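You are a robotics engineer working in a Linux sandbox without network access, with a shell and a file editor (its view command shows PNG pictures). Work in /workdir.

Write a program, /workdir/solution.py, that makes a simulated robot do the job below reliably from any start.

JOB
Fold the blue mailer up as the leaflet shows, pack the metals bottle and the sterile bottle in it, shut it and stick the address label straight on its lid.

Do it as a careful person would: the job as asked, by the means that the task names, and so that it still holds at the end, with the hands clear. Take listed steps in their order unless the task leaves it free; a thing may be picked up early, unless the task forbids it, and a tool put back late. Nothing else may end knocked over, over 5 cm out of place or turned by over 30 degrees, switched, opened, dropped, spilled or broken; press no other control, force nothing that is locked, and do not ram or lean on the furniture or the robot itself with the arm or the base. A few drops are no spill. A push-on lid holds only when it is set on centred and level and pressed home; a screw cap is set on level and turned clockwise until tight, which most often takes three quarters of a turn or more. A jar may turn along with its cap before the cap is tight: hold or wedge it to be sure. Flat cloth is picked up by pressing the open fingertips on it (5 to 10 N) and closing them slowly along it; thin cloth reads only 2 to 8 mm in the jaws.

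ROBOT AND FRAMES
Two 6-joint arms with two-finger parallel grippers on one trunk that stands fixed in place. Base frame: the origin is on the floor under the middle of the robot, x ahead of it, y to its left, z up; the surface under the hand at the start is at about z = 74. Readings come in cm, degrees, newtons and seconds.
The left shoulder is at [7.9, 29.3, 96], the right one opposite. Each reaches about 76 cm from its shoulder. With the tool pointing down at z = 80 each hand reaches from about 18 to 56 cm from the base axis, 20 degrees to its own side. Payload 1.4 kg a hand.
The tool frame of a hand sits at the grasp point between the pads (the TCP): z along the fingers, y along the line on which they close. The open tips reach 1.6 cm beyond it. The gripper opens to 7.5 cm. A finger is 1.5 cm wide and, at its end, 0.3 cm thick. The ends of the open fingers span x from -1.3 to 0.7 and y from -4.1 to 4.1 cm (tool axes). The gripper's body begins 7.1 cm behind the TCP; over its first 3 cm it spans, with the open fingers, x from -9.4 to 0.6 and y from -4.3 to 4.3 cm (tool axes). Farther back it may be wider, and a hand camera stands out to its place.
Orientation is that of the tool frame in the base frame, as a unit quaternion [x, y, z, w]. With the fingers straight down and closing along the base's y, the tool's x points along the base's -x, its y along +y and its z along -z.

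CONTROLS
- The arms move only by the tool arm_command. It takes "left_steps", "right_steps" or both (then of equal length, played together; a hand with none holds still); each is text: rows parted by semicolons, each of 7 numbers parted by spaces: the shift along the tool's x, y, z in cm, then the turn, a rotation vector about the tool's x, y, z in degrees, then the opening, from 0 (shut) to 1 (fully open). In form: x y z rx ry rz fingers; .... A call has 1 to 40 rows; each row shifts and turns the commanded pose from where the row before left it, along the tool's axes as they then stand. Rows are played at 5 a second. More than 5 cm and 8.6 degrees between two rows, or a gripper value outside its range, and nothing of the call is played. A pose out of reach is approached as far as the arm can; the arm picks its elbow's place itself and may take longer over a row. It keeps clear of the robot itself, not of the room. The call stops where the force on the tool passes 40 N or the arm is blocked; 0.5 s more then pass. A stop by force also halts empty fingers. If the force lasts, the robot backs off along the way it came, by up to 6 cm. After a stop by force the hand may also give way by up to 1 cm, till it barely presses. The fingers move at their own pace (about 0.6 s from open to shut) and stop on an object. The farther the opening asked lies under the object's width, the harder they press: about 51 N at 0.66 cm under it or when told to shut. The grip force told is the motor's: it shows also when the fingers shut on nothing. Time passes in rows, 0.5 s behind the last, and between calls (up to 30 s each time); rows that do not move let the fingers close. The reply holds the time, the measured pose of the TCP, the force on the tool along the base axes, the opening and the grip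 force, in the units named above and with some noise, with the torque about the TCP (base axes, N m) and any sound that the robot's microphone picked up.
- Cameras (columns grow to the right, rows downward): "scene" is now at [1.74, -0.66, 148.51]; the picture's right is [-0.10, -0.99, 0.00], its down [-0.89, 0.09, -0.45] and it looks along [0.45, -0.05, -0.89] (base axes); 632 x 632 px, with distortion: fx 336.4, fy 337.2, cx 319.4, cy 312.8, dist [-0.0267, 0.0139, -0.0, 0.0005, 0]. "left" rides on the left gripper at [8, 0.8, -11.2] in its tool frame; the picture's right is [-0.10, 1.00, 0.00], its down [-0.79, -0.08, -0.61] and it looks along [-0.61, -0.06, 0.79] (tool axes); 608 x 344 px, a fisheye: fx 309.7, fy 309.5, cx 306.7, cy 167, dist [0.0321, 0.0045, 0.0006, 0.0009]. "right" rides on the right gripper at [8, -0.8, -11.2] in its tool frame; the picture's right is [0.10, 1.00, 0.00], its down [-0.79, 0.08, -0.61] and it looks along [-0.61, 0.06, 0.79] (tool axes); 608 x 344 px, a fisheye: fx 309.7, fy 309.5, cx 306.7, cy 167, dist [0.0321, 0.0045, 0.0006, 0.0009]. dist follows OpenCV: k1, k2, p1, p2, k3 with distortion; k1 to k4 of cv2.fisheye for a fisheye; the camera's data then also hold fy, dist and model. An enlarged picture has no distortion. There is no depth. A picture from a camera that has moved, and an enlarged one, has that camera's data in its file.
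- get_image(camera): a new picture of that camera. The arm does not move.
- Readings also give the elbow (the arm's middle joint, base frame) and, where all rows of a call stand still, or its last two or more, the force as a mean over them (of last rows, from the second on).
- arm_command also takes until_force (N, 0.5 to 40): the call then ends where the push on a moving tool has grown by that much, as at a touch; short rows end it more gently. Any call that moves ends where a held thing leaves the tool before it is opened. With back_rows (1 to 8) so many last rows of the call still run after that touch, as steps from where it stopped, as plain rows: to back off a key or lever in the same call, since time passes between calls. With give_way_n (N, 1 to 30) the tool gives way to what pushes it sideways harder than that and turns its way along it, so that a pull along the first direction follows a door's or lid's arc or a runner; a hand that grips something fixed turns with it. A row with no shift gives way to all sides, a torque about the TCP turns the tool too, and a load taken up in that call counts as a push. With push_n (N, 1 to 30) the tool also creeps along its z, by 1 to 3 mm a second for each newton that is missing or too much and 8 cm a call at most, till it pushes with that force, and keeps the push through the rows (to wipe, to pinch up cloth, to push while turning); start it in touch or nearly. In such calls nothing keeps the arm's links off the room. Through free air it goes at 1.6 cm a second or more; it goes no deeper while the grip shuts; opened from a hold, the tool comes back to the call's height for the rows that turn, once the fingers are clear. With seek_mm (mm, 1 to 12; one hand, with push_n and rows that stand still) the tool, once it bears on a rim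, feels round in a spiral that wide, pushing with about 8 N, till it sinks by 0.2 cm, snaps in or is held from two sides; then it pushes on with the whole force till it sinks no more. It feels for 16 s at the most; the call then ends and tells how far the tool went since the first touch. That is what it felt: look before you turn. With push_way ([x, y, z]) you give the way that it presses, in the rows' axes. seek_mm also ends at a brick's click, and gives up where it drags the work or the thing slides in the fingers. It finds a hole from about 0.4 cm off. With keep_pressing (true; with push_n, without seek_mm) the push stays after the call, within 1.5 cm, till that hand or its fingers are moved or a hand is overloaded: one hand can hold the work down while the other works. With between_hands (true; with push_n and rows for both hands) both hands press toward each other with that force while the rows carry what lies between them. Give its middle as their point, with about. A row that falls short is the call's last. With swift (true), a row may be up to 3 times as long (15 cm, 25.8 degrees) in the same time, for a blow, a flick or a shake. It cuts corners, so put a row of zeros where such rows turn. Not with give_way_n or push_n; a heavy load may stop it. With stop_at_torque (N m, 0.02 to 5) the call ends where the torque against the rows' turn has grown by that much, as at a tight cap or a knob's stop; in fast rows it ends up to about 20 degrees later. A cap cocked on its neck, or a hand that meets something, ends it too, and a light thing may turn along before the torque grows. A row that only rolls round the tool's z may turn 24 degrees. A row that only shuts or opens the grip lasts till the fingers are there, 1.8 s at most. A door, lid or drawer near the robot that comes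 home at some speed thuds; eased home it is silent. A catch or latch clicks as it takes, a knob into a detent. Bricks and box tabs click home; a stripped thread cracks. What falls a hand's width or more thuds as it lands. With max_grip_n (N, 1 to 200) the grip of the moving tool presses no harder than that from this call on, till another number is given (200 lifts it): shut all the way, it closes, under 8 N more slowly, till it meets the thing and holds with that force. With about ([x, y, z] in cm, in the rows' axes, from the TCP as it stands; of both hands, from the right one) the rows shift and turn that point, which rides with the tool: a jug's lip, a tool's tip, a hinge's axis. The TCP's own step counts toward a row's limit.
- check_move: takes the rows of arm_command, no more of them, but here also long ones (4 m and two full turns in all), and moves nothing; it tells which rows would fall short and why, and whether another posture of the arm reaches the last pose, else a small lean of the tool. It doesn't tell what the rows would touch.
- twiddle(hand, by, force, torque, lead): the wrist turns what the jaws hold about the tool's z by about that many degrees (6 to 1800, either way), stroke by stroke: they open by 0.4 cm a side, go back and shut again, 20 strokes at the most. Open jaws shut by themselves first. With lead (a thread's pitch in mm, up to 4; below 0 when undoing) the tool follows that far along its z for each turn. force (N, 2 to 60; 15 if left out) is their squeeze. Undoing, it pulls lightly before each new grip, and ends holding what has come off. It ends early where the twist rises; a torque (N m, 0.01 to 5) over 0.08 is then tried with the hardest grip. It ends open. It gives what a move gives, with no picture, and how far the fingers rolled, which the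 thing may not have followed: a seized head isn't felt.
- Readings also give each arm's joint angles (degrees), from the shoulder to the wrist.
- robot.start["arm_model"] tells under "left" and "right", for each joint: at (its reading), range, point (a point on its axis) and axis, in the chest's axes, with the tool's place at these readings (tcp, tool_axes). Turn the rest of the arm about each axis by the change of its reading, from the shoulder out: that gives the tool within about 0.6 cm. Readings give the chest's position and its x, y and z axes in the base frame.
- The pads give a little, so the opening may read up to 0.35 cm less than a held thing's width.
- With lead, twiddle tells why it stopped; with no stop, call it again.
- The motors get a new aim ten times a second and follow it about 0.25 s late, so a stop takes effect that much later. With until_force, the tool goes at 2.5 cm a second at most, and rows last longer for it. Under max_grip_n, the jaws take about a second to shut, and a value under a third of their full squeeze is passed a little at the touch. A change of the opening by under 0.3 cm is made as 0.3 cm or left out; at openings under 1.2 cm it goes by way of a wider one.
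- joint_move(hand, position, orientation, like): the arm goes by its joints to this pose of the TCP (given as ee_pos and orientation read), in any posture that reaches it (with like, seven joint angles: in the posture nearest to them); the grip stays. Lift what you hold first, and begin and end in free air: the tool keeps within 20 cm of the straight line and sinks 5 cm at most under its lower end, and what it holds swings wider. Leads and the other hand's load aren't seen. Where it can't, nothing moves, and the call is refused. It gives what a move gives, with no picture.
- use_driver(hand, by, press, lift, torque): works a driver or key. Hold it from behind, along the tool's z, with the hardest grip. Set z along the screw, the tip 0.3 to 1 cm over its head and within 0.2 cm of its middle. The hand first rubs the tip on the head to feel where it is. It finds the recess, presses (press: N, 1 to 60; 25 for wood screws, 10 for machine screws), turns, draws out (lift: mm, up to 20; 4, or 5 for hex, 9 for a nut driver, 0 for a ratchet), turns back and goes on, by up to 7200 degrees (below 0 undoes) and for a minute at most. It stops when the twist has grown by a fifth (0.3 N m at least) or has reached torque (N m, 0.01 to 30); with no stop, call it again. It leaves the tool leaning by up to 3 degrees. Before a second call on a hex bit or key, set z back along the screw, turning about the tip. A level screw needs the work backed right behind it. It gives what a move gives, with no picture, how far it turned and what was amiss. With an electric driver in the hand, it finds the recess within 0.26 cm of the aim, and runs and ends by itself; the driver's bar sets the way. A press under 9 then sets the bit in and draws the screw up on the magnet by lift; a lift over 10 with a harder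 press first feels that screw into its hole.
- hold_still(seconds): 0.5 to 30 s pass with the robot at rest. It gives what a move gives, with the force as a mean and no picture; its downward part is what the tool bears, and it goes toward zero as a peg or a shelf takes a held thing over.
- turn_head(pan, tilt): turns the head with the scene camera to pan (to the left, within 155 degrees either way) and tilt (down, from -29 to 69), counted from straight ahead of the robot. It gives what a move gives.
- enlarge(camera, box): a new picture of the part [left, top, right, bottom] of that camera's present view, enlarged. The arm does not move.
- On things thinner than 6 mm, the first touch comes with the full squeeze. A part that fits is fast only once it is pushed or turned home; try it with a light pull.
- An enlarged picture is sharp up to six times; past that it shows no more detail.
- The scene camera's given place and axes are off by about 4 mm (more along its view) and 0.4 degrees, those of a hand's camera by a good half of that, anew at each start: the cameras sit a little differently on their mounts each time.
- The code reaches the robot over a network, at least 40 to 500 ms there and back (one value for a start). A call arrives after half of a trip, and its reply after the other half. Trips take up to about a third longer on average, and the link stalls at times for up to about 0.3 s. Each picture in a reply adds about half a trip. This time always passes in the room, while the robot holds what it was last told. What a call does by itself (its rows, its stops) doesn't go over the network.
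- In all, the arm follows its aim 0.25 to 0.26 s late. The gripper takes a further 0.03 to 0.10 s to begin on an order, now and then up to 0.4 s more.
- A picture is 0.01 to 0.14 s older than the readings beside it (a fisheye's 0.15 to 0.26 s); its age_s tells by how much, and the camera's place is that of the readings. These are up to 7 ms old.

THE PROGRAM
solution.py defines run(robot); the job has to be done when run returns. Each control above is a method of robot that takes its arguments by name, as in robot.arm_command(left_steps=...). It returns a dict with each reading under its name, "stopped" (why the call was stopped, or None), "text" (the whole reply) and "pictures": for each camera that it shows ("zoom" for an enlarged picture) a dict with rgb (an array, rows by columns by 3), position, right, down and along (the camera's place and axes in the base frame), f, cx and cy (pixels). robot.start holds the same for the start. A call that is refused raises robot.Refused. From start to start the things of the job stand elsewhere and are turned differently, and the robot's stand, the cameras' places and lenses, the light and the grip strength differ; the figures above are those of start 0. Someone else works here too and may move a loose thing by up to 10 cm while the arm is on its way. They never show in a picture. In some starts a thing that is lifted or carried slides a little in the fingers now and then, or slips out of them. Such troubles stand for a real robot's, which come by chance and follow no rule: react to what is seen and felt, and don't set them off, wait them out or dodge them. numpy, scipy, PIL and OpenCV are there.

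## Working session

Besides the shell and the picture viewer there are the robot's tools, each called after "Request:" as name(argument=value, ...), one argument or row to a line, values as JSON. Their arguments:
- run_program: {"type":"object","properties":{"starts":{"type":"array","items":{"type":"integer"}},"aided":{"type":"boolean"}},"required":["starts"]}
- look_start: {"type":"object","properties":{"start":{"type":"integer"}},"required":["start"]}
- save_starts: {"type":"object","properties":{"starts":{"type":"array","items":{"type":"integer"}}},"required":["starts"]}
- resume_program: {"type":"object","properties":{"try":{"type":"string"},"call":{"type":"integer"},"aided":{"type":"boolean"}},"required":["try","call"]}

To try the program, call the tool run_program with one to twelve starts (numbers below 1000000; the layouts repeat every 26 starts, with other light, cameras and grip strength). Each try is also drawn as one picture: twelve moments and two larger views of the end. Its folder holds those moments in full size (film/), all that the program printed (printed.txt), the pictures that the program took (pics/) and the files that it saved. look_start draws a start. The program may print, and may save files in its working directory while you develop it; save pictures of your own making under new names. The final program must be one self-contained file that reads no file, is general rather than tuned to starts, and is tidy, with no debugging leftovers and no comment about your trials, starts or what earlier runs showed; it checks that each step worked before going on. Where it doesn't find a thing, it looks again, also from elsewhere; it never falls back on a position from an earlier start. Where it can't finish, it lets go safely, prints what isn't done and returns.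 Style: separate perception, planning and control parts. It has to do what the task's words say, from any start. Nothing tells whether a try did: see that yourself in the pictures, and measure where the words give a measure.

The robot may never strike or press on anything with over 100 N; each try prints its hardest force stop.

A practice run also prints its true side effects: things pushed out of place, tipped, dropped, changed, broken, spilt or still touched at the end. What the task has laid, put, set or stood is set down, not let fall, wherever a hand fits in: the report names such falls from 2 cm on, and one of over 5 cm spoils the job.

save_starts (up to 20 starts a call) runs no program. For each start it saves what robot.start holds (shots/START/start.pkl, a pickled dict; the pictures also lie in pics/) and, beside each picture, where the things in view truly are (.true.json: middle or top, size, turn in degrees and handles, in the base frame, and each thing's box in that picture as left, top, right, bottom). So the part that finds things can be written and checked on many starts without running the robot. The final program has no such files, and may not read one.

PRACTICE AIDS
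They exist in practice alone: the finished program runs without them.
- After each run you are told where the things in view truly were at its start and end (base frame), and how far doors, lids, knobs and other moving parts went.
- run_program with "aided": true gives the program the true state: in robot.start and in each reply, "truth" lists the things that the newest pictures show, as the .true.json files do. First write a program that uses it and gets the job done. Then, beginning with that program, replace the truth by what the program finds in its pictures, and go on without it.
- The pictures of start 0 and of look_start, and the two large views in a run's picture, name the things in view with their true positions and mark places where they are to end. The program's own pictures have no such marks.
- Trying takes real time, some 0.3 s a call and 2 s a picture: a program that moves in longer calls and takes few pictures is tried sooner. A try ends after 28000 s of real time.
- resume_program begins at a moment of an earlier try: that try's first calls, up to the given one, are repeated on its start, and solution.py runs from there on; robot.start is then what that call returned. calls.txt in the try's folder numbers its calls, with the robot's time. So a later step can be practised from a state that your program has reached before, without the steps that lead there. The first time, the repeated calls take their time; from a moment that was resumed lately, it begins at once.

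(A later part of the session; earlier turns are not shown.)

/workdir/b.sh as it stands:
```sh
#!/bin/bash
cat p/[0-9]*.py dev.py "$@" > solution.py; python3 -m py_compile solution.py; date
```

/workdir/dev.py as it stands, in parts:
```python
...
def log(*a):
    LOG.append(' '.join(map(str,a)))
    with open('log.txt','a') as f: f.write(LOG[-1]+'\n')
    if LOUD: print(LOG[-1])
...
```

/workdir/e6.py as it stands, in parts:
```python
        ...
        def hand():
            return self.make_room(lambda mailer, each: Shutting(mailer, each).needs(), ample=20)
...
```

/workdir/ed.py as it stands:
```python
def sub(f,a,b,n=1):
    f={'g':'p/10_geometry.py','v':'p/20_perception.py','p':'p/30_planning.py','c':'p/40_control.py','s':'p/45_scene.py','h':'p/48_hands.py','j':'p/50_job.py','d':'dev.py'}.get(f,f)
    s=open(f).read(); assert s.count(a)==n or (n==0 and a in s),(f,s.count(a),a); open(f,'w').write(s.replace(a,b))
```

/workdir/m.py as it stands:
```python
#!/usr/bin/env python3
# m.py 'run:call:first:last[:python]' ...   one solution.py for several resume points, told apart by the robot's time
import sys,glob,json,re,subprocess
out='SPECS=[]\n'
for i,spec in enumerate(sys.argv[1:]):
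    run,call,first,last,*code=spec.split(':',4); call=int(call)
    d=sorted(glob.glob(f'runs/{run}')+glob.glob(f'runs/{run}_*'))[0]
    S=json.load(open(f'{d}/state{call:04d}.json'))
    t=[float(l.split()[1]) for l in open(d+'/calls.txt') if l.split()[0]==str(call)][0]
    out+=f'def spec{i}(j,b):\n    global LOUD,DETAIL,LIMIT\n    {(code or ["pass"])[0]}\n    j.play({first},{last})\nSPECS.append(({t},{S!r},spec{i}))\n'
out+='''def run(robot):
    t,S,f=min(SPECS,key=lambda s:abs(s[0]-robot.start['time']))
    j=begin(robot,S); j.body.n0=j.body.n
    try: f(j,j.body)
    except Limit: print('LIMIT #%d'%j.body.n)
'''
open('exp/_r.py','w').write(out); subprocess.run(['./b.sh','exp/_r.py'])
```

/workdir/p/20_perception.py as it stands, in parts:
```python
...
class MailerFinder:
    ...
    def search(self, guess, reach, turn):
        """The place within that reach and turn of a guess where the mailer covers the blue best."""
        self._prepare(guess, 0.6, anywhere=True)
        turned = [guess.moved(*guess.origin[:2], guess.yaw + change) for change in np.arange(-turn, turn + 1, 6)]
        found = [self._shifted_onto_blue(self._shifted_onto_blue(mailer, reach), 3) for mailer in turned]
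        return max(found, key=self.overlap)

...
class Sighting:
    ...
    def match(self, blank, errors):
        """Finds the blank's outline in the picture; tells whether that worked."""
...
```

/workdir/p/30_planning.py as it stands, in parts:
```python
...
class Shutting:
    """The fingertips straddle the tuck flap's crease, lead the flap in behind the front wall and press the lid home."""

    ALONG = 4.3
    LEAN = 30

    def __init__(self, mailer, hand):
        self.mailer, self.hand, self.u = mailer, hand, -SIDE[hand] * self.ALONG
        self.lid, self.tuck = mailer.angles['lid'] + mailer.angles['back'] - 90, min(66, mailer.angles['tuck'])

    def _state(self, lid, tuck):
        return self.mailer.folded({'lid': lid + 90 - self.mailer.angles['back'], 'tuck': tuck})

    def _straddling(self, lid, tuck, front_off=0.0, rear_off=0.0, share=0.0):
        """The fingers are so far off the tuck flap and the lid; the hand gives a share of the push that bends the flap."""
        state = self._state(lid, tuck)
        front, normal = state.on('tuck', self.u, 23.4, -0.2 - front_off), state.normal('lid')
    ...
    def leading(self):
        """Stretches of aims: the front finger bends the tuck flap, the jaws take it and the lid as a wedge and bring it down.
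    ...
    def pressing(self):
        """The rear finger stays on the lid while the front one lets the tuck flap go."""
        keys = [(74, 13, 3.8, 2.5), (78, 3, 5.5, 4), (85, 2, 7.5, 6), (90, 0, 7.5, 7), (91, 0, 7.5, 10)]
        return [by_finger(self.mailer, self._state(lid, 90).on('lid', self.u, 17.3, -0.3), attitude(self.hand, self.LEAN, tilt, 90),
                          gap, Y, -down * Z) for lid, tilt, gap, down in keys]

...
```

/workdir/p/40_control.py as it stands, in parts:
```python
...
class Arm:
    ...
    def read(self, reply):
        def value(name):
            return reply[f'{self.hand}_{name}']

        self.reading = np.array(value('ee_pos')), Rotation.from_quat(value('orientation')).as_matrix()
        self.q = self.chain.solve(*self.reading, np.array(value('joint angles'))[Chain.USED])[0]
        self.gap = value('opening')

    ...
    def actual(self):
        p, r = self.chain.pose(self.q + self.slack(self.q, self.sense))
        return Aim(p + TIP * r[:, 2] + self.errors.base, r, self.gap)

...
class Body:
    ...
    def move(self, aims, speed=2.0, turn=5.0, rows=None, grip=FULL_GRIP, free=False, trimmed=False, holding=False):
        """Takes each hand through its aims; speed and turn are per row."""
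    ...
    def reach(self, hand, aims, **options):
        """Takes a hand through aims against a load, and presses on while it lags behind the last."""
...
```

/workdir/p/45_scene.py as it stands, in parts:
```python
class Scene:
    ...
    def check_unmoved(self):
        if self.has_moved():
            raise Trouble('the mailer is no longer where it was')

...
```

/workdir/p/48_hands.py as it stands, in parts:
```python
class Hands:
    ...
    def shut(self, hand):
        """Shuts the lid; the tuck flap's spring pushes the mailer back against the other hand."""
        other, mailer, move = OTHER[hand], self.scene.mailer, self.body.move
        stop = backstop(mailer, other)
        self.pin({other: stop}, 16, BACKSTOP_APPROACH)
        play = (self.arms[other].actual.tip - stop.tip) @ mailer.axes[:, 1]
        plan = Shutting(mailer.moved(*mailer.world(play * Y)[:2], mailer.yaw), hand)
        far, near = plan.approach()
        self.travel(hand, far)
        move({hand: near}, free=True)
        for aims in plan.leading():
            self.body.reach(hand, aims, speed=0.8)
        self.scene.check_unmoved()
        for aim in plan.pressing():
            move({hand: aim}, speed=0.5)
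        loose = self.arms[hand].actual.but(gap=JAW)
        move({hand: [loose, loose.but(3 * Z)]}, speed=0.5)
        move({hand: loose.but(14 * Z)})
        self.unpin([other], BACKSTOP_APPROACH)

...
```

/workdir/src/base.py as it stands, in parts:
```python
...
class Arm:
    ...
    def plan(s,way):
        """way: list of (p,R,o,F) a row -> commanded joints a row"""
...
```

View /workdir/runs/149_start261/film.png

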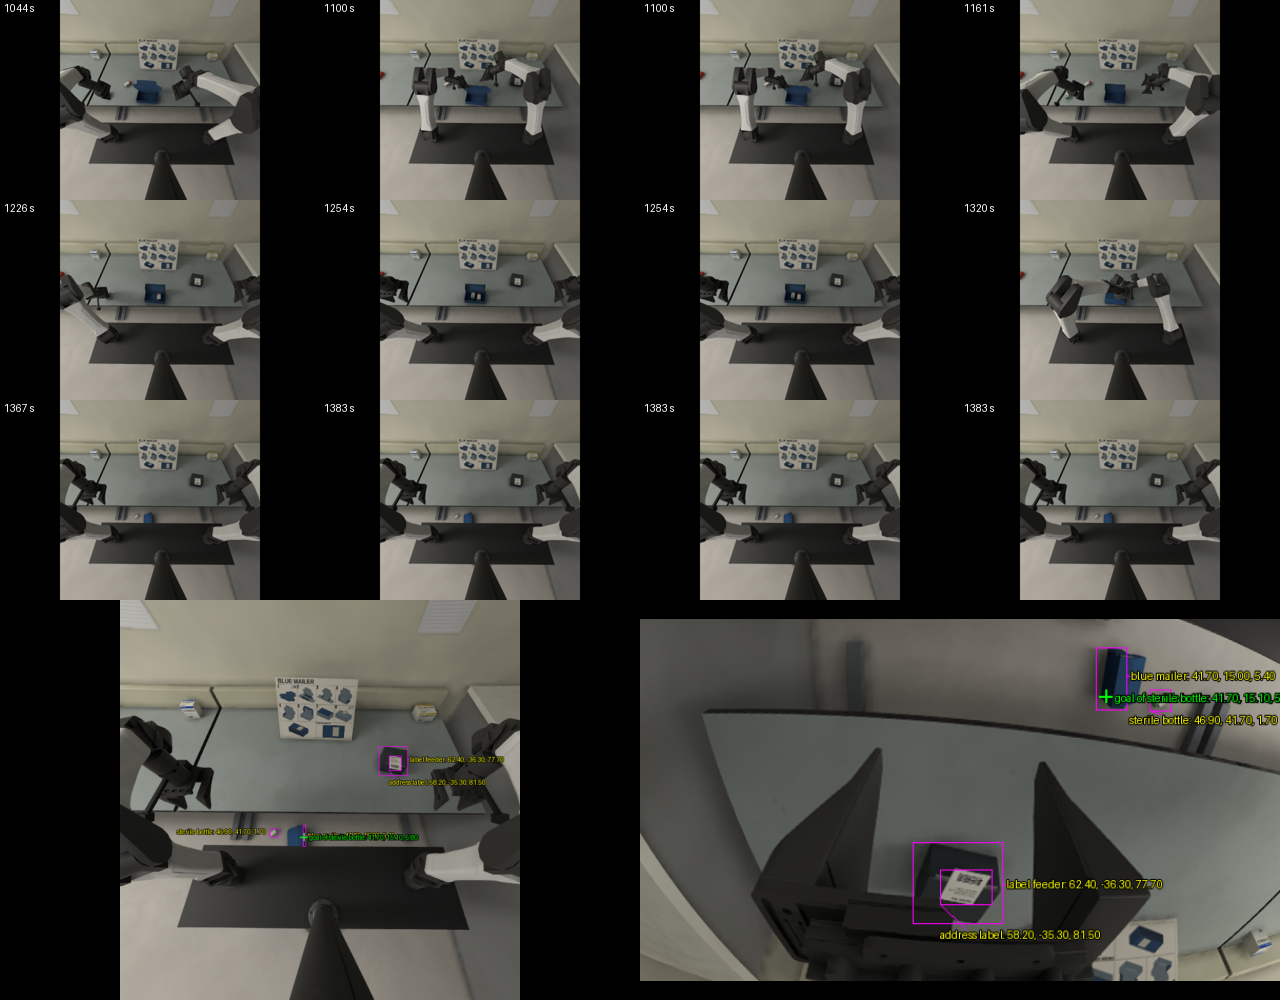

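```bash
cd /workdir && sed -n 55,100p runs/148_start261/log.txt | cut -c1-200; cat runs/149_start261/printed.txt | tail -20 | cut -c1-250; grep -n "def follow" -A22 p/40_control.py; grep -n "def reach" -A25 p/40_control.py
```

```text
== 8 shutting the lid
   670  | [-0.8 -0.1] 1 tuck=56
 side#672 lid=-1(2) tuck=56(54)
   673  L[ 0.2  6.2 23.2]3.0/0 <33 F[-1. -3. -3.] | [-0.8 -0.1] 1 tuck=56
   675  L[ 0.   6.3 17.7]3.0/0 <30 F[-1. -2.  0.] | [-0.8 -0.1] 1 tuck=56
   676  L[-0.1  1.  14.8]3.0/0 <29 F[3. 7. 3.] | [-0.8 -0.1] 1 lid=24 tuck=72
   677  L[-0.1 -1.3 13.1]3.0/0 <30 F[2. 6. 2.] | [-0.8 -0.1] 1 lid=40 tuck=68
   678  L[-0.1 -3.4 10.6]3.0/0 <30 F[-0.  5.  2.] | [-0.8 -0.1] 1 lid=54 tuck=66
   679  L[-0.1 -3.9  9.1]3.0/0 <30 F[-1. -1.  4.] | [-0.8 -0.1] 1 lid=63 tuck=60
   680  L[-0.  -0.1 20.7]3.0/0 <30 F[ 1. -0. -2.] | [-0.8 -0.1] 1 lid=32 tuck=56
   681  | [-0.8 -0.1] 1 lid=32 tuck=56
   682  | [-0.8 -0.1] 1 lid=32 tuck=56
 look#683 (43.6 4.9 -95)d[ 0.  -0.9]-1 ov0.97 lid=32 RW=98(110)
   684  | [-0.9 -0.1] 1 lid=32 tuck=56
 side#686 lid=32(32) tuck=56(48)
   687  R[10.2  9.   5.3]5.0/0 <60 F[ 1. -6.  2.] | [-0.9 -0.1] 1 lid=32 tuck=56
  stray 0.00
   689  R[2.2 5.8 3.2]5.0/0 <60 F[-2.  6. -4.] | [-0.9 -0.5] -1 lid=31 tuck=56
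   690  R[2.  6.1 3. ]4.8/0 <61 F[-2.  2. 13.] | [-0.9 -0.5] -1 lid=31 tuck=56
   691  R[1.9 6.2 3.3]4.8/0 <61 F[-1.  3. 16.] | [-0.9 -0.5] -1 lid=31 tuck=56
   692  R[2.  6.2 3.3]4.8/0 <61 F[-2.  3. 14.] | [-0.9 -0.5] -1 lid=31 tuck=56
   693  L[ 4.5 -1.1 21. ]2.4/0 <31 F[-1. -0. -2.] R[2.  6.3 3.3]4.8/0 <61 F[-0.  3. 15.] | [-0.9 -0.5] -1 lid=31 tuck=56
   694  L[ 4.5 -0.9 17.4]2.4/0 <31 F[0. 0. 2.] R[2.  6.3 3.3]4.8/0 <61 F[-1.  3. 14.] | [-0.9 -0.5] -1 lid=31 tuck=56
   695  L[ 4.4 -1.  14.8]3.4/0 <31 F[ 1. -0.  2.] R[2.  6.3 3.3]4.8/0 <61 F[-1.  2. 14.] | [-0.9 -0.5] -1 lid=31 tuck=56
   696  L[ 4.2 -3.4 10.7]4.7/0 <31 F[ 3.  4. -0.] R[2.  6.3 3.3]4.8/0 <61 F[-1.  2. 15.] | [-1.1 -0.3] -1 lid=55 tuck=64
   697  L[ 4.2 -2.7  9.4]5.3/1 <31 F[-2. -1.  4.] R[2.  6.3 3.3]4.8/0 <61 F[-0.  3. 14.] | [-1.1 -0.3] -1 lid=58 tuck=91
   698  L[ 4.2 -2.  10. ]4.4/1 <30 F[-1. -7.  1.] R[1.9 6.3 3.3]4.8/0 <61 F[-1.  2. 16.] | [-1.1 -0.3] 0 lid=52 tuck=108
   699  L[ 4.2 -2.1  9.1]3.5/2 <30 F[-2. -8.  1.] R[1.9 6.3 3.3]4.8/0 <61 F[-1.  2. 15.] | [-1.1 -0.3] 0 lid=56 tuck=120
   700  L[ 4.2 -1.6  9.2]3.5/1 <30 F[-2. -7.  1.] R[1.9 6.3 3.3]4.8/0 <61 F[-2.  3. 15.] | [-1.1 -0.3] 0 lid=52 tuck=126
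   701  L[ 4.4 -1.5  8.4]3.5/1 <31 F[2. 2. 1.] R[1.9 6.3 3.3]4.8/0 <61 F[-2.  3. 15.] | [-1.1 -0.3] 0 lid=57 tuck=132
   702  L[ 4.3 -1.9  7.6]3.5/2 <32 F[2. 2. 2.] R[2.  6.3 3.3]4.8/0 <61 F[-2.  2. 15.] | [-1.3 -0.3] -1 lid=64 tuck=131
   703  L[ 4.4 -2.2  6.6]3.5/1 <34 F[-1. -1.  3.] R[2.  6.3 3.3]4.8/0 <61 F[-1.  3. 15.] | [-1.3 -0.3] -1 lid=71 tuck=131
  stray 0.00
   705  L[ 4.6 -2.7  7.3]3.9/3 <31 F[-1. -3.  2.] R[2.  6.3 3.3]4.8/0 <60 F[-1.  2. 15.] | [-1.2 -0.6] 1 lid=68 tuck=124
   706  L[ 4.  -4.3  6.4]5.5/0 <29 F[ 0. -3.  3.] R[2.  6.3 3.4]4.8/0 <60 F[-1.  1. 15.] | [-1.9 -1.6] -1 lid=81 tuck=97
   707  L[ 3.9 -5.1  5.6]7.5/0 <29 F[1. 4. 4.] R[2.  6.3 3.3]4.8/0 <60 F[-1.  3. 15.] | [-2.  -1.7] -2 lid=91 tuck=89
   708  L[ 3.9 -5.   5.6]7.5/0 <29 F[-1. -4.  8.] R[2.  6.3 3.3]4.8/0 <60 F[ 0.  2. 15.] | [-2.  -1.7] -2 lid=91 tuck=89
   709  L[ 4.  -5.   5.7]7.5/0 <29 F[-1. -1. 11.] R[2.  6.3 3.3]4.8/0 <60 F[-2.  2. 14.] | [-2.  -1.7] -2 lid=91 tuck=89
   710  L[ 3.8 -4.9  8.7]7.5/0 <28 F[-1. -1. -2.] R[2.  6.3 3.3]4.8/0 <60 F[-2.  2. 15.] | [-2.  -1.7] -2 lid=91 tuck=89
   711  L[ 3.9 -5.  19.8]7.5/0 <29 F[-0. -0. -3.] R[2.  6.3 3.4]4.8/0 <60 F[-1.  2. 15.] | [-2.  -1.7] -2 lid=91 tuck=89
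   712  L[ 3.9 -5.1 19.9]7.5/0 <29 F[-0. -1. -3.] R[9.8 9.1 6.4]5.0/0 <61 F[-1. -1. -3.] | [-2.  -1.7] -2 lid=91 tuck=89
 shut#686-712 left
   713  R[9.8 9.2 6.4]5.0/0 <61 F[-1. -1. -2.] | [-2.  -1.7] -2 lid=91 tuck=89
   714  | [-2.  -1.7] -2 lid=91 tuck=89
 look#715 (42.1 6.4 -97)d[ 0.  -0.7]-0 ov0.97 lid=91?(69)
   716  | [-0.7 -0.1] 0 lid=91 tuck=89
GAVE UP 8 shutting the lid #719 the mailer does not look as it should
182:    def follow(self, hand, aims, lead=2, braced=False, **options):
183-        """Takes a hand along aims against a load, never aiming far ahead of where it has got to.
184-
185-        If braced, the other hand, which holds the work, pushes back; gives the aim that relaxes it.
186-        """
187-        arm, reached, aimed = self.arms[hand], 0, -1
188-        holding = {OTHER[hand]: self.arms[OTHER[hand]].aim} if braced else {}
189-        tips = np.array([aim.tip for aim in aims])
190-        for _ in range(len(aims) // lead + 6):
191-            aimed, first = min(max(aimed, reached + lead), len(aims) - 1), max(aimed, reached - 1) + 1
192-            way = aims[min(first, aimed):aimed + 1]
193-            self.move({hand: way} | {other: [held.against(aim) for aim in way] for other, held in holding.items()},
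194-                      trimmed=True, **options)
195-            reached = int(np.linalg.norm(tips - arm.actual.tip, axis=1).argmin())
196-            if reached == len(aims) - 1:
197-                break
198-            if reached > aimed + 2:
199-                arm.trim *= 0
200-            else:
201-                arm.take_up_lag()
202-        return holding
203-
204-    def reset(self, hand):
173:    def reach(self, hand, aims, **options):
174-        """Takes a hand through aims against a load, and presses on while it lags behind the last."""
175-        arm = self.arms[hand]
176-        for way in (aims, aims[-1:] * 2, aims[-1:] * 2):
177-            self.move({hand: way}, trimmed=True, **options)
178-            arm.take_up_lag(0.6)
179-            if np.linalg.norm(arm.actual.tip - arm.aim.tip) < 0.6:
180-                break
181-
182-    def follow(self, hand, aims, lead=2, braced=False, **options):
183-        """Takes a hand along aims against a load, never aiming far ahead of where it has got to.
184-
185-        If braced, the other hand, which holds the work, pushes back; gives the aim that relaxes it.
186-        """
187-        arm, reached, aimed = self.arms[hand], 0, -1
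188-        holding = {OTHER[hand]: self.arms[OTHER[hand]].aim} if braced else {}
189-        tips = np.array([aim.tip for aim in aims])
190-        for _ in range(len(aims) // lead + 6):
191-            aimed, first = min(max(aimed, reached + lead), len(aims) - 1), max(aimed, reached - 1) + 1
192-            way = aims[min(first, aimed):aimed + 1]
193-            self.move({hand: way} | {other: [held.against(aim) for aim in way] for other, held in holding.items()},
194-                      trimmed=True, **options)
195-            reached = int(np.linalg.norm(tips - arm.actual.tip, axis=1).argmin())
196-            if reached == len(aims) - 1:
197-                break
198-            if reached > aimed + 2:
```

```bash
cd /workdir && cat > stall.py <<'E'
import glob,re,sys
for f in sorted(glob.glob('runs/14[0-9]_start*/log.txt')+glob.glob('runs/13[5-9]_start*/log.txt')):
    L=open(f).read().split('\n')
    for i,l in enumerate(L):
        m=re.match(r' shut#(\d+)-(\d+) (\w+)',l)
        if not m: continue
        a,b,h=int(m[1]),int(m[2]),m[3][0].upper()
        rows=[]
        for k in L[max(0,i-60):i]:
            mm=re.match(r'\s+(\d+) ',k)
            if mm and a<int(mm[1])<=b:
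                p=re.search(h+r'\[\s*(\S+)\s+(\S+)\s+(\S+?)\s*\]([\d.]+)/',k)
                t=re.search(r'lid=(\d+).*tuck=(\d+)',k)
                if p and t: rows.append((float(p[2]),float(p[3]),float(p[4]),int(t[1]),int(t[2])))
        rows=[r for r in rows if r[1]<13]
        print(f[5:-8],h,len(rows),' '.join(f'{r[0]:.1f},{r[1]:.1f}/{r[2]:.0f}:{r[4]}' for r in rows[:8]),'end',rows[-1][3:] if rows else '')
E
python3 stall.py | cut -c1-200
```

```text
139_start209 L 25 -2.7,12.0/4:47 -2.4,9.3/5:79 -2.4,9.3/5:79 -2.4,9.3/5:79 -2.3,8.8/5:92 -2.2,8.8/5:95 -2.1,8.8/5:97 -2.5,8.4/4:97 end (61, 47)
140_start209 L 20 -3.6,11.1/4:47 -2.8,9.5/5:81 -2.1,9.9/4:103 -2.0,10.0/4:104 -2.2,9.3/4:115 -2.1,9.3/4:115 -2.1,9.3/4:115 -2.5,7.5/4:115 end (91, 88)
141_start221 L 15 -3.2,10.1/5:75 -2.7,9.6/5:93 -1.5,10.3/4:111 -1.9,9.4/4:115 -2.6,8.0/4:115 -2.5,8.0/4:115 -2.5,8.0/4:115 -2.8,7.1/4:114 end (92, 88)
141_start222 L 13 -3.1,10.6/4:65 -2.3,9.6/5:94 -1.6,10.1/4:109 -1.5,9.3/4:123 -1.8,8.3/4:126 -2.3,7.3/4:126 -2.7,6.3/4:124 -2.7,7.0/4:115 end (91, 89)
141_start223 R 17 -3.3,10.6/5:69 -2.4,9.8/5:93 -1.5,10.1/4:112 -2.0,9.4/4:115 -2.0,9.2/4:115 -2.0,9.2/4:115 -2.4,7.9/4:115 -2.4,7.9/4:115 end (91, 88)
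141_start224 R 19 -3.4,10.7/5:68 -2.4,9.7/5:95 -1.6,10.1/4:114 -2.2,9.1/4:115 -2.2,9.1/4:115 -2.2,9.1/4:115 -2.5,8.2/4:115 -2.4,8.2/4:115 end (91, 88)
141_start225 L 21 -2.5,10.1/5:65 -2.3,9.3/5:65 -0.5,10.6/4:68 -0.8,10.5/4:65 -1.1,10.5/4:65 -0.8,10.1/4:67 -0.9,9.8/4:70 -0.8,9.8/4:70 end (33, 65)
141_start225 L 21 -2.7,10.1/5:83 -2.4,9.4/5:95 -1.3,10.2/4:115 -1.8,9.3/4:115 -1.9,9.3/4:115 -1.8,9.3/4:115 -2.1,8.3/4:115 -2.1,8.3/4:115 end (92, 88)
141_start226 L 21 -3.2,10.6/5:59 -2.2,9.7/5:95 -1.5,10.2/4:108 -2.0,9.0/4:115 -2.0,9.0/4:115 -1.9,9.0/4:115 -2.3,7.6/4:115 -2.2,7.7/4:115 end (92, 88)
141_start227 L 21 -3.3,10.9/5:65 -2.4,9.4/5:99 -1.8,9.9/4:112 -2.3,9.2/4:115 -2.3,9.0/4:115 -2.2,9.0/4:115 -2.5,8.3/4:115 -2.4,8.3/4:115 end (91, 88)
141_start228 L 15 -3.4,10.7/5:66 -2.4,9.7/5:93 -1.8,10.0/4:111 -2.2,9.1/4:120 -2.1,9.1/4:120 -1.9,9.1/4:124 -1.9,8.4/4:128 -2.2,7.4/4:127 end (92, 88)
141_start229 L 14 -3.0,10.4/5:66 -2.4,9.5/5:91 -1.6,10.1/4:108 -1.8,9.2/4:122 -1.3,9.3/4:127 -1.3,8.3/4:133 -1.8,7.5/4:132 -2.1,6.5/4:132 end (91, 89)
141_start230 R 13 -3.0,10.7/5:74 -2.3,9.7/5:99 -1.5,10.2/4:113 -1.6,9.6/4:121 -1.8,7.9/4:130 -2.3,7.1/4:128 -2.6,6.2/4:127 -2.7,7.2/4:121 end (91, 89)
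141_start231 L 13 -3.4,10.4/5:78 -2.4,9.6/5:101 -1.4,10.4/4:116 -1.6,9.5/4:126 -2.1,8.0/4:129 -2.5,7.0/4:128 -2.6,6.3/4:129 -2.6,7.1/4:124 end (92, 88)
143_start220 L 19 -3.1,10.5/5:74 -2.1,9.9/5:97 -1.3,10.2/4:111 -1.3,10.1/4:115 -1.3,10.1/4:115 -1.4,9.9/4:115 -2.7,7.0/4:114 -2.6,7.1/4:114 end (92, 88)
144_start232 L 13 -2.7,10.1/5:83 -2.6,9.3/5:95 -1.5,10.1/4:112 -1.4,9.7/3:124 -1.8,8.3/4:129 -2.4,7.3/4:128 -2.6,6.4/3:127 -2.6,7.0/4:118 end (91, 89)
144_start233 R 15 -3.2,10.4/5:72 -2.6,9.6/5:92 -1.4,10.3/4:112 -1.7,9.6/4:115 -2.4,8.1/4:115 -2.3,8.1/4:115 -2.3,8.1/4:115 -2.6,7.1/4:115 end (91, 88)
144_start234 L 19 -2.7,10.3/5:72 -2.3,9.6/5:91 -1.6,10.0/4:109 -2.1,8.9/4:115 -2.1,8.9/4:115 -2.0,8.9/4:115 -2.2,8.1/4:115 -2.2,8.1/4:115 end (92, 88)
144_start235 L 15 -3.3,10.1/5:71 -3.0,9.5/5:86 -2.0,10.1/4:106 -2.2,9.1/4:115 -2.2,9.1/4:115 -2.1,9.1/4:115 -2.4,8.4/4:115 -2.7,7.3/4:115 end (91, 88)
144_start236 L 19 -2.9,10.4/5:79 -2.4,9.3/5:97 -1.3,10.2/4:115 -1.8,9.5/3:115 -1.7,9.5/3:115 -1.7,9.5/3:115 -2.2,7.9/4:115 -2.2,8.0/4:115 end (91, 88)
144_start237 L 19 -2.6,10.4/5:68 -1.9,9.5/5:95 -0.9,10.0/4:110 -1.5,9.0/4:115 -1.5,9.0/4:115 -1.4,9.0/4:115 -1.7,8.3/3:115 -1.7,8.3/3:115 end (91, 88)
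144_start239 L 19 -2.8,10.4/5:79 -2.5,9.7/5:94 -1.5,9.9/4:114 -2.0,9.1/4:115 -2.0,9.0/4:115 -2.0,9.1/4:115 -2.3,8.1/4:115 -2.3,8.1/4:115 end (92, 88)
144_start240 L 21 -2.9,10.3/5:74 -2.4,9.6/5:94 -1.4,10.0/4:114 -2.0,9.2/4:115 -2.0,9.2/4:115 -1.9,9.2/4:115 -2.3,8.1/4:115 -2.2,8.1/4:115 end (91, 88)
144_start241 L 17 -2.9,10.8/5:65 -2.4,9.5/5:90 -1.8,9.8/4:108 -2.1,9.0/4:117 -2.0,9.0/4:117 -0.5,9.6/4:132 -0.6,8.9/4:137 -0.7,8.9/4:137 end (91, 89)
144_start242 R 21 -2.7,9.9/5:90 -2.1,9.6/5:103 -1.1,9.9/4:115 -1.7,10.0/3:115 -1.6,9.9/3:115 -1.5,9.9/3:115 -1.5,9.8/3:115 -2.1,7.6/4:115 end (92, 88)
144_start243 L 19 -3.0,10.6/5:67 -2.2,9.7/5:95 -1.2,10.1/4:113 -1.7,9.3/4:115 -1.7,9.2/4:115 -1.7,9.2/4:115 -2.2,8.0/4:115 -2.1,8.0/4:115 end (91, 88)
147_start247 L 15 -3.1,10.4/5:77 -2.7,9.6/5:93 -1.9,10.1/4:108 -1.8,9.8/3:115 -2.6,8.1/3:115 -3.1,7.0/3:108 -3.1,7.0/3:107 -3.1,7.0/3:107 end (92, 88)
147_start255 L 19 -3.0,10.6/5:74 -2.1,9.5/5:101 -1.3,10.1/4:114 -1.8,9.5/4:115 -1.7,9.5/4:115 -1.7,9.5/4:115 -1.8,8.9/4:115 -2.6,6.9/4:115 end (92, 88)
147_start256 R 17 -3.5,10.3/5:81 -3.0,9.5/5:97 -1.9,10.2/4:114 -2.4,9.5/4:115 -2.4,9.4/4:115 -2.4,9.4/4:115 -2.8,8.1/4:115 -2.8,8.1/4:115 end (91, 88)
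147_start257 L 21 -2.8,10.5/5:70 -2.1,9.5/5:94 -1.2,9.9/4:114 -1.8,9.1/4:115 -1.7,9.1/4:115 -1.7,9.1/4:115 -1.9,8.2/4:115 -1.9,8.2/4:115 end (91, 88)
147_start258 L 17 -3.1,9.9/5:79 -2.7,9.5/5:92 -1.6,10.4/4:111 -1.9,9.6/4:115 -2.6,8.0/4:115 -2.5,8.0/4:115 -2.5,8.0/4:115 -2.9,7.0/4:115 end (92, 88)
147_start259 L 14 -3.0,10.4/5:64 -2.6,9.7/5:84 -1.7,10.1/4:105 -1.9,9.3/4:118 -1.4,9.3/4:126 -1.2,8.3/4:133 -1.8,7.5/4:133 -2.2,6.5/4:132 end (91, 89)
147_start260 L 15 -3.2,10.4/5:70 -2.6,9.6/5:90 -2.0,9.7/4:106 -2.0,9.1/4:115 -1.9,9.1/4:115 -1.9,9.2/4:115 -2.0,8.6/4:115 -2.4,7.4/4:115 end (92, 88)
147_start261 L 21 -3.7,11.0/4:41 -0.6,10.6/5:38 -0.7,10.3/5:38 -1.1,10.0/5:38 -2.8,9.7/4:38 -2.8,9.7/4:38 -2.3,9.8/4:38 -1.4,9.6/4:38 end (87, 35)
147_start262 L 15 -3.0,10.7/5:75 -2.2,9.8/5:98 -1.5,10.0/4:114 -2.0,9.3/4:115 -2.0,9.3/4:115 -2.0,9.3/4:115 -2.2,8.5/4:115 -2.6,7.3/4:115 end (92, 88)
147_start263 L 17 -3.2,10.1/5:71 -2.3,9.7/5:95 -1.3,10.4/4:112 -2.0,9.3/4:115 -2.0,9.1/4:115 -1.9,9.1/4:115 -2.2,8.1/4:115 -2.2,8.1/4:115 end (91, 88)
147_start264 L 15 -3.2,10.6/5:69 -2.6,9.4/5:91 -1.8,10.2/4:106 -2.2,9.1/4:115 -2.1,9.1/4:115 -2.1,9.1/4:115 -2.3,8.3/4:115 -2.7,7.2/4:115 end (91, 88)
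147_start265 L 16 -3.3,10.7/5:72 -2.3,9.7/5:98 -1.6,10.3/4:110 -1.9,9.5/4:115 -2.7,8.1/4:114 -2.6,8.1/4:114 -2.6,8.1/4:114 -2.9,7.1/4:114 end (92, 88)
148_start261 L 14 -3.4,10.7/5:64 -2.7,9.4/5:91 -2.0,10.0/4:108 -2.1,9.1/4:120 -1.6,9.2/4:126 -1.5,8.4/4:132 -1.9,7.6/4:131 -2.2,6.6/4:131 end (91, 89)
149_start261 L 23 -3.6,11.1/4:39 -0.9,10.3/5:38 -1.0,10.1/5:38 -1.6,9.8/5:38 -2.5,10.1/4:38 -2.6,10.1/4:38 -2.3,10.1/4:38 -1.1,10.1/3:38 end (57, 38)
```

```bash
cd /workdir && sed -n 30,110p p/48_hands.py; sed -n 180,202p p/48_hands.py; sed -n 48,94p p/50_job.py; grep -n "stray" dev.py p/*.py; grep -n "\.reach(" p/*.py dev.py
```

```text
    def rest(self, hands=HANDS):
        self.go({hand: rest_aim(hand, self.scene.mailer) for hand in hands})

    def park(self, out=0.0):
        self.go({hand: park_aim(hand, out) for hand in HANDS})

    def withdraw(self):
        """Stops pushing, lets go and backs off along the fingers, after a move that went wrong."""
        low = {hand: arm.actual.but(gap=arm.aim.gap) for hand, arm in self.arms.items() if arm.aim.tip[2] < TABLE + 16}
        with contextlib.suppress(Trouble):
            self.body.move(low, rows=4)
        for hand in low:
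            with contextlib.suppress(Trouble):
                loose = self.arms[hand].actual.but(gap=min(JAW, self.arms[hand].gap + 1.5))
                self.body.move({hand: loose}, rows=5)
                self.body.move({hand: loose.but(3 * Z - 4 * loose.axes[:, 2])}, speed=1)

    def let_go(self, hand, gap):
        """Eases the grip and the push together and then opens the jaws; gives the aim at which the hand is left."""
        arm = self.arms[hand]
        held, loose = arm.aim, arm.actual.but(gap=gap)
        easing = [held.toward(loose, part).with_gap(arm.gap - 0.33) for part in (0.25, 0.5, 0.7, 0.85)]
        self.body.move({hand: easing + [loose] * 4}, rows=1)
        return arm.aim

    def calibrate(self, hand):
        """Learns an arm's errors from its camera's pictures of the flat blank; gives their misfit in pixels."""
        arm, blank, sightings = self.arms[hand], self.scene.mailer, []
        for aim in sighting_aims(arm.chain, hand, blank, self.scene.bench.balls()):
            self.travel(hand, aim)
            sighting = Sighting(self.body.hand_view(hand), arm)
            if sighting.match(blank, arm.errors):
                sightings.append(sighting)
        self.scene.check_unmoved()
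        if len(sightings) < 5:
            raise Trouble('too few pictures show the blank')
        errors, misfits = fit_arm(blank, sightings)
        arm.believe(errors)
        return np.mean(misfits)

    # ---- Pressing and sliding ----

    def press(self, aims, force):
        """Stands fingertips, which are just over their aims, on the card and keeps them pressing; after a stop, less hard."""
        def bear(push, rows):
            for _ in range(2):
                self.body.move({hand: self.arms[hand].actual.but(gap=aim.gap, push=-push * Z) for hand, aim in aims.items()},
                               rows=rows)

        try:
            self.body.move({hand: [aim, aim.but(push=-0.7 * force * Z)] for hand, aim in aims.items()}, speed=0.5)
            bear(force, 2)
        except Stopped:
            bear(0.65 * force, 5)

    def pin(self, aims, force, approach=PIN_APPROACH):
        """Holds the mailer down at each hand's aim; approach gives the shifts that lead there."""
        ways = {hand: shifted(self.scene.mailer, hand, aim, approach) for hand, aim in aims.items()}
        for hand, way in ways.items():
            self.travel(hand, way[0])
        self.scene.check_unmoved()
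        self.body.move({hand: way[1:] for hand, way in ways.items()}, free=True)
        self.press(aims, force)
        self.scene.mailer = self.scene.mailer.resting_on('base')

    def unpin(self, hands, approach=PIN_APPROACH):
        here = {hand: self.arms[hand].actual.but(gap=self.arms[hand].aim.gap) for hand in hands}
        self.body.move({hand: shifted(self.scene.mailer, hand, here[hand], [(0, 0, 0), *approach[::-1]]) for hand in hands})

    def set_level(self):
        """Presses the base down again when the blank has tipped onto its back wall."""
        mailer = self.scene.mailer
        hand = 'left' if mailer.origin[1] > 0 else 'right'
        self.pin({hand: base_pin(mailer, hand, 0, 2)}, 6, TIPPED_APPROACH)
        self.unpin([hand])

    def slide(self, stroke, path, force):
        """Drags the mailer along a path, as far as the stroke goes, with fingertips that press on it."""
        self.pin({hand: aims[0] for hand, aims in stroke.items()}, force)
        lifts = {hand: (self.arms[hand].aim.tip - aims[0].tip) * Z for hand, aims in stroke.items()}
        self.body.move({hand: dragging([aim.but(lifts[hand]) for aim in aims], force) for hand, aims in stroke.items()}, rows=3)
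        move({hand: [plan.aim(rest, -0.3, 2, 0, wide), plan.aim(10, 0, 8, 0, wide)]})
        self.unpin(plan.pins, OPEN_APPROACH)

    def push_round(self, fold, hand, shift=0 * Z):
        """Pushes a panel of the held mailer round its crease, with shifted aims; gives how far off the last the fingers ended."""
        mailer = self.scene.mailer
        before, forth, back, after = fold.in_reach(self.arms[hand].chain, mailer, hand).aims(mailer, hand)
        self.travel(hand, before[0])
        self.body.move({hand: [aim.but(shift) for aim in before[1:]]}, free=True)
        forth = [aim.but(shift, push=aim.push) for aim in forth]
        relaxed = self.body.follow(hand, forth, fold.lead, fold.braced, speed=fold.speed)
        off = self.arms[hand].actual.tip - forth[-1].tip
        self.body.move({hand: back + after} | relaxed, speed=1.3)
        return off

    def fold_tuck(self, hand):
        """Pushes the tuck flap round. A finger that stays high bore too near the crease, and is set farther out."""
        for out in (0, 0.8, 1.4):
            if self.push_round(TUCK, hand, -out * self.scene.mailer.axes[:, 1])[2] < 1:
                return
            self.scene.mailer = self.scene.mailer.folded({'tuck': 30})
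        raise Trouble('the tuck flap does not go round')

    def run(self):
        left = self.steps()
        try:
            for name, step in self.steps().items():
                step()
                del left[name]
        except Exception as trouble:
            print(f'Stopped because {trouble}. Not done: {", ".join(left)}.')
            self.hands.withdraw()
        with contextlib.suppress(Trouble):
            self.hands.park()

    # ---- What the steps share ----

    def attempt(self, action, *arguments):
        """Tells whether an action went through; if it didn't, the hands have backed off."""
        try:
            action(*arguments)
        except Trouble:
            self.hands.withdraw()
            return False
        return True

    def insist(self, fault, work, look, done, passable=None, tries=4):
        """Works and looks till the work is done; after the last try a passable result will do."""
        for _ in range(tries):
            if done():
                return
            self.attempt(work)
            if not self.attempt(look):
                look()
        if not (passable or done)():
            raise Trouble(fault)

    def look(self, ranges=None, guesses=({},)):
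        self.hands.rest()
        if self.scene.look(ranges, guesses) < 0.85:
            self.hands.park()
            turn = 60 if self.angles['front'] > 65 else 180
            self.scene.mailer = self.scene.finder(self.body.overview()).search(self.mailer, 25, turn)
            if self.scene.look(ranges, guesses) < 0.7:
                raise Trouble('the mailer does not look as it should')
        if self.angles['base'] > 30:
            self.hands.set_level()
            self.hands.rest()
            self.scene.look(ranges, guesses)

dev.py:69:_stray=MailerFinder.stray
dev.py:70:def dev_stray(s,m):
dev.py:71:    r=_stray(s,m)
dev.py:72:    if r>.03 or 'shut' in [f.name for f in traceback.extract_stack()][-6:]: log('  stray %.2f'%r)
dev.py:74:MailerFinder.stray=dev_stray
p/20_perception.py:184:    def stray(self, mailer):
p/45_scene.py:29:        return self.finder(self.close_up()).stray(self.mailer) > 0.1
p/48_hands.py:312:            self.body.reach(hand, aims, speed=0.8)
```

```bash
cd /workdir && grep -n "def take_up_lag" -A8 p/40_control.py; cat > e150.py <<'E'
exec(open('ed.py').read())
sub('c','''        """Takes a hand through aims against a load, and presses on while it lags behind the last."""
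''','''        """Takes a hand through aims against a load, and presses on while it lags behind the last; gives the lag left."""
''')
sub('c','''            if np.linalg.norm(arm.actual.tip - arm.aim.tip) < 0.6:
                break

    def follow''','''            lag = np.linalg.norm(arm.actual.tip - arm.aim.tip)
            if lag < 0.6:
                break
        return lag

    def follow''')
sub('p','''    LEAN = 30

    def __init__(self, mailer, hand):
        self.mailer, self.hand, self.u''','''    LEAN = 30
    BENDING_STRETCHES = 3

    def __init__(self, mailer, hand):
        self.mailer, self.hand, self.u''')
sub('h','''        """Shuts the lid; the tuck flap's spring pushes the mailer back against the other hand."""
''','''        """Shuts the lid; the tuck flap's spring pushes the mailer back against the other hand.

        If the flap doesn't yield to the finger the hand lets go, for going on would drag the mailer away.
        """
''')
sub('h','''        for aims in plan.leading():
            self.body.reach(hand, aims, speed=0.8)
        self.scene.check_unmoved()
        for aim in plan.pressing():
            move({hand: aim}, speed=0.5)
''','''        for stretch, aims in enumerate(plan.leading()):
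            if self.body.reach(hand, aims, speed=0.8) > 0.9 and stretch < plan.BENDING_STRETCHES:
                break
        else:
            for aim in plan.pressing():
                move({hand: aim}, speed=0.5)
''')
E
python3 e150.py; grep -n "class Fold" -A62 p/30_planning.py | cut -c1-140; grep -n "^TUCK\b" -A6 p/30_planning.py; grep -n "def hold_lid" -A12 p/48_hands.py; grep -n "def lid_hold" -A12 p/30_planning.py; grep -n "def lid_flap_needs" -A12 p/30_planning.py
```

```text
83:    def take_up_lag(self, gain=0.8):
84-        """Adds what the joints lag behind their goal to the commands that follow."""
85-        lag = self.goal - self.errors.backlash * self.sense / 2 - self.q
86-        self.trim = np.clip(self.trim + gain * lag, -self.TRIM_LIMIT, self.TRIM_LIMIT)
87-
88-    def lost_track(self):
89-        return np.abs(self.command - self.q - self.band).max() > 3.0
90-
91-    def way(self, aims, speed, turn, rows):
393:class Fold:
394-    """How shut fingers push a panel round its crease while the other hand, at its pin, holds the mailer down.
395-
396-    Each key holds the panel's angle, the flat place (u, v) that is touched, and the tool's attitude. Before and after
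397-    are shifts from the first and the last aim. Each u is counted toward the pushing hand's own side.
398-    """
399-
400-    panel: str
401-    keys: list
402-    before: list
403-    after: list
404-    pin: object = base_pin
405-    force: float = 24
406-    lead: int = 3
407-    speed: float = 1.2
408-    braced: bool = False
409-
410-    def name(self, hand):
411-        return self.panel if self.panel in PANELS else f'{hand} {self.panel}'
412-
413-    def in_reach(self, chain, mailer, hand):
414-        """This fold, with the least change of each key's attitude that keeps the arm from its limits."""
415-        changes = sorted(itertools.product((0, -8, 8, -16), range(-15, 31, 5), (0, -15, 15)),
416-                         key=lambda change: np.linalg.norm(np.multiply(change, (1, 1, 0.6))))
417-        name, keys = self.name(hand), []
418-        for angle, u, v, *lean in self.keys:
419-            place = mailer.folded({name: angle}).on(name, SIDE[hand] * u, v, -0.6)
420-            change = max(changes, key=lambda c: min(8, room(chain, mailer.aim(place, attitude(hand, *np.add(lean, c))))))
421-            keys.append((angle, u, v, *np.add(lean, change)))
422-        return dataclasses.replace(self, keys=keys)
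423-
424-    def aims(self, mailer, hand):
425-        """Aims that lead to the panel, push it round, let it come back gently, and lead away."""
426-        name, keys = self.name(hand), np.array(self.keys, float)
427-        _, crease, away, _ = PANELS[name]
428-        now, last = mailer.angles[name], keys[-1, 0]
429-
430-        def aim(angle, torque):
431-            u, v, *lean = [np.interp(angle, keys[:, 0], column) for column in keys[:, 1:].T]
432-            state, axes, spot = mailer.folded({name: angle}), attitude(hand, *lean), np.array([SIDE[hand] * u, v])
433-            place = behind_panel(state, name, spot, axes)
434-            place[2] = max(place[2], standoff(axes, Z) + 0.35)
435-            return mailer.aim(place, axes, 0, torque / ((spot - crease) @ away) * state.normal(name))
436-
437-        rest, binding = max(rest_after(last), now), 18 * (name in ('front', 'back'))
438-        forth = [aim(a, crease_torque(name, a, now) + np.interp(a, (126, 148), (0, binding)))
439-                 for a in np.r_[np.arange(min(keys[0, 0], now - 3), last - 2, 6), last]]
440-        back = [aim(a, 0.7 * crease_torque(name, a, rest)) for a in np.arange(last - 6, min(rest - 8, last - 7), -6)]
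441-        return shifted(mailer, hand, forth[0], self.before), forth, back, shifted(mailer, hand, back[-1], self.after)
442-
443-    def needs(self, mailer, hand):
444-        before, forth, _, after = self.aims(mailer.resting_on('base'), hand)
445-        return {hand: [before[-1], *forth[::5], forth[-1], after[-1]],
446-                OTHER[hand]: [self.pin(mailer, OTHER[hand]).but(push=-self.force * Z)]}
447-
448-
449-BACK_UP = Fold('back', [(8, 11.3, 16, 55, 15, 0), (30, 10, 15.5, 55, 10, 0), (50, 8, 14.5, 55, 0, 0), (80, 7, 12, 58, -10, 0),
450-                        (108, 6.5, 10.5, 55, -10, 0)],
451-               [(4, 0, 8), (4, 0, 0)], [(2, 1, -0.5), (10, 1, 0)], flat_pin(1, -2.3, 4.5, 38, 20), 20, 2, 1)
452-FRONT_OVER = Fold('front', [(8, 5.5, -10.1, 20, 25, 90), (45, 5.5, -9.6, 25, 25, 90), (72, 5.5, -9.2, 30, 24, 88),
453-                            (96, 5.5, -8.5, 32, 18, 85), (130, 5.5, -8.5, 35, 5, 80), (164, 5.5, -8.9, 35, 0, 75)],
454-                  [(0, -1.8, 9), (0, -1.8, 1), (0, -1.8, 0)], [(0, -1.5, 0), (3, -1.5, 8)], flat_pin(3, 2.2, 4, 35), 20, 2, 0.8)
455-BACK_OVER = Fold('back', [(44, 7.5, 14.5, 55, 0, 0), (80, 6.5, 13, 58, -10, 0), (110, 6.5, 11.5, 55, -10, 0),
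464:TUCK = Fold('tuck', [(-30, -1, 23.7, 55, -10, 0), (35, -1, 23.7, 55, -10, 0), (75, -1, 23.6, 52, 8, 0), (112, -1, 23.4, 48, 24, 0)],
465-            [(4, 2, 5), (0, 0, 0)], [(4, 1, 5)], lead=4, braced=True)
466-
467-
468-FRONT_ON_TABLE = 11.9
469-
470-
246:    def hold_lid(self, hand):
247-        """Takes the standing lid between the jaws, reaching over a wing that is still flat."""
248-        mailer = self.scene.mailer
249-        self.travel(hand, beside_lid(mailer, hand))
250-        self.scene.check_unmoved()
251-        self.body.move({hand: [astride_lid(mailer, hand, out, 3, 6) for out in (0.5, -2.2)]}, free=True)
252-        self.body.move({hand: astride_lid(mailer, hand, -2.2, 0, 0)}, rows=6)
253-
254-    def let_go_of_lid(self, hand):
255-        self.body.move({hand: astride_lid(self.scene.mailer, hand, -2.2, 3, 6)}, rows=5)
256-        self.body.move({hand: beside_lid(self.scene.mailer, hand)})
257-
258-    def pinch_wing(self, hand):
566:def lid_flap_needs(mailer, hand):
567-    """The aims for the two wings, and for the tuck flap if this hand folds it."""
568-    needs = {each: [beside_lid(mailer, each), *wing_wrap(mailer, each)[::5]] for each in HANDS}
569-    return needs | {hand: needs[hand] + TUCK.needs(mailer, hand)[hand]}
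570-
571-
572-def side_view(mailer, hand):
573-    """A place from which the hand's camera looks along the lid's crease."""
574-    return mailer.aim((SIDE[hand] * 22, 0, 17), attitude(hand, 54, 0, 90), JAW)
575-
576-
577-BACKSTOP_APPROACH = [(8, 3, 3), (0, 1, 1.2), (0, 0, 1)]
578-
```

```bash
cd /workdir && sed -i 's/rows=\[r for r in rows if r\[1\]<13\]/rows=rows[2:]/; s/rows\[:8\]/rows[:5]/' stall.py && python3 stall.py | cut -c1-130 | awk '{print $1,$2,$4,$5,$6,$7,$8}' | column -t | head -50; ./m.py "147_start261:649:8:9:pass" | tail -3
```

```text
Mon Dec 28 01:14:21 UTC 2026bash: column: command not found
```

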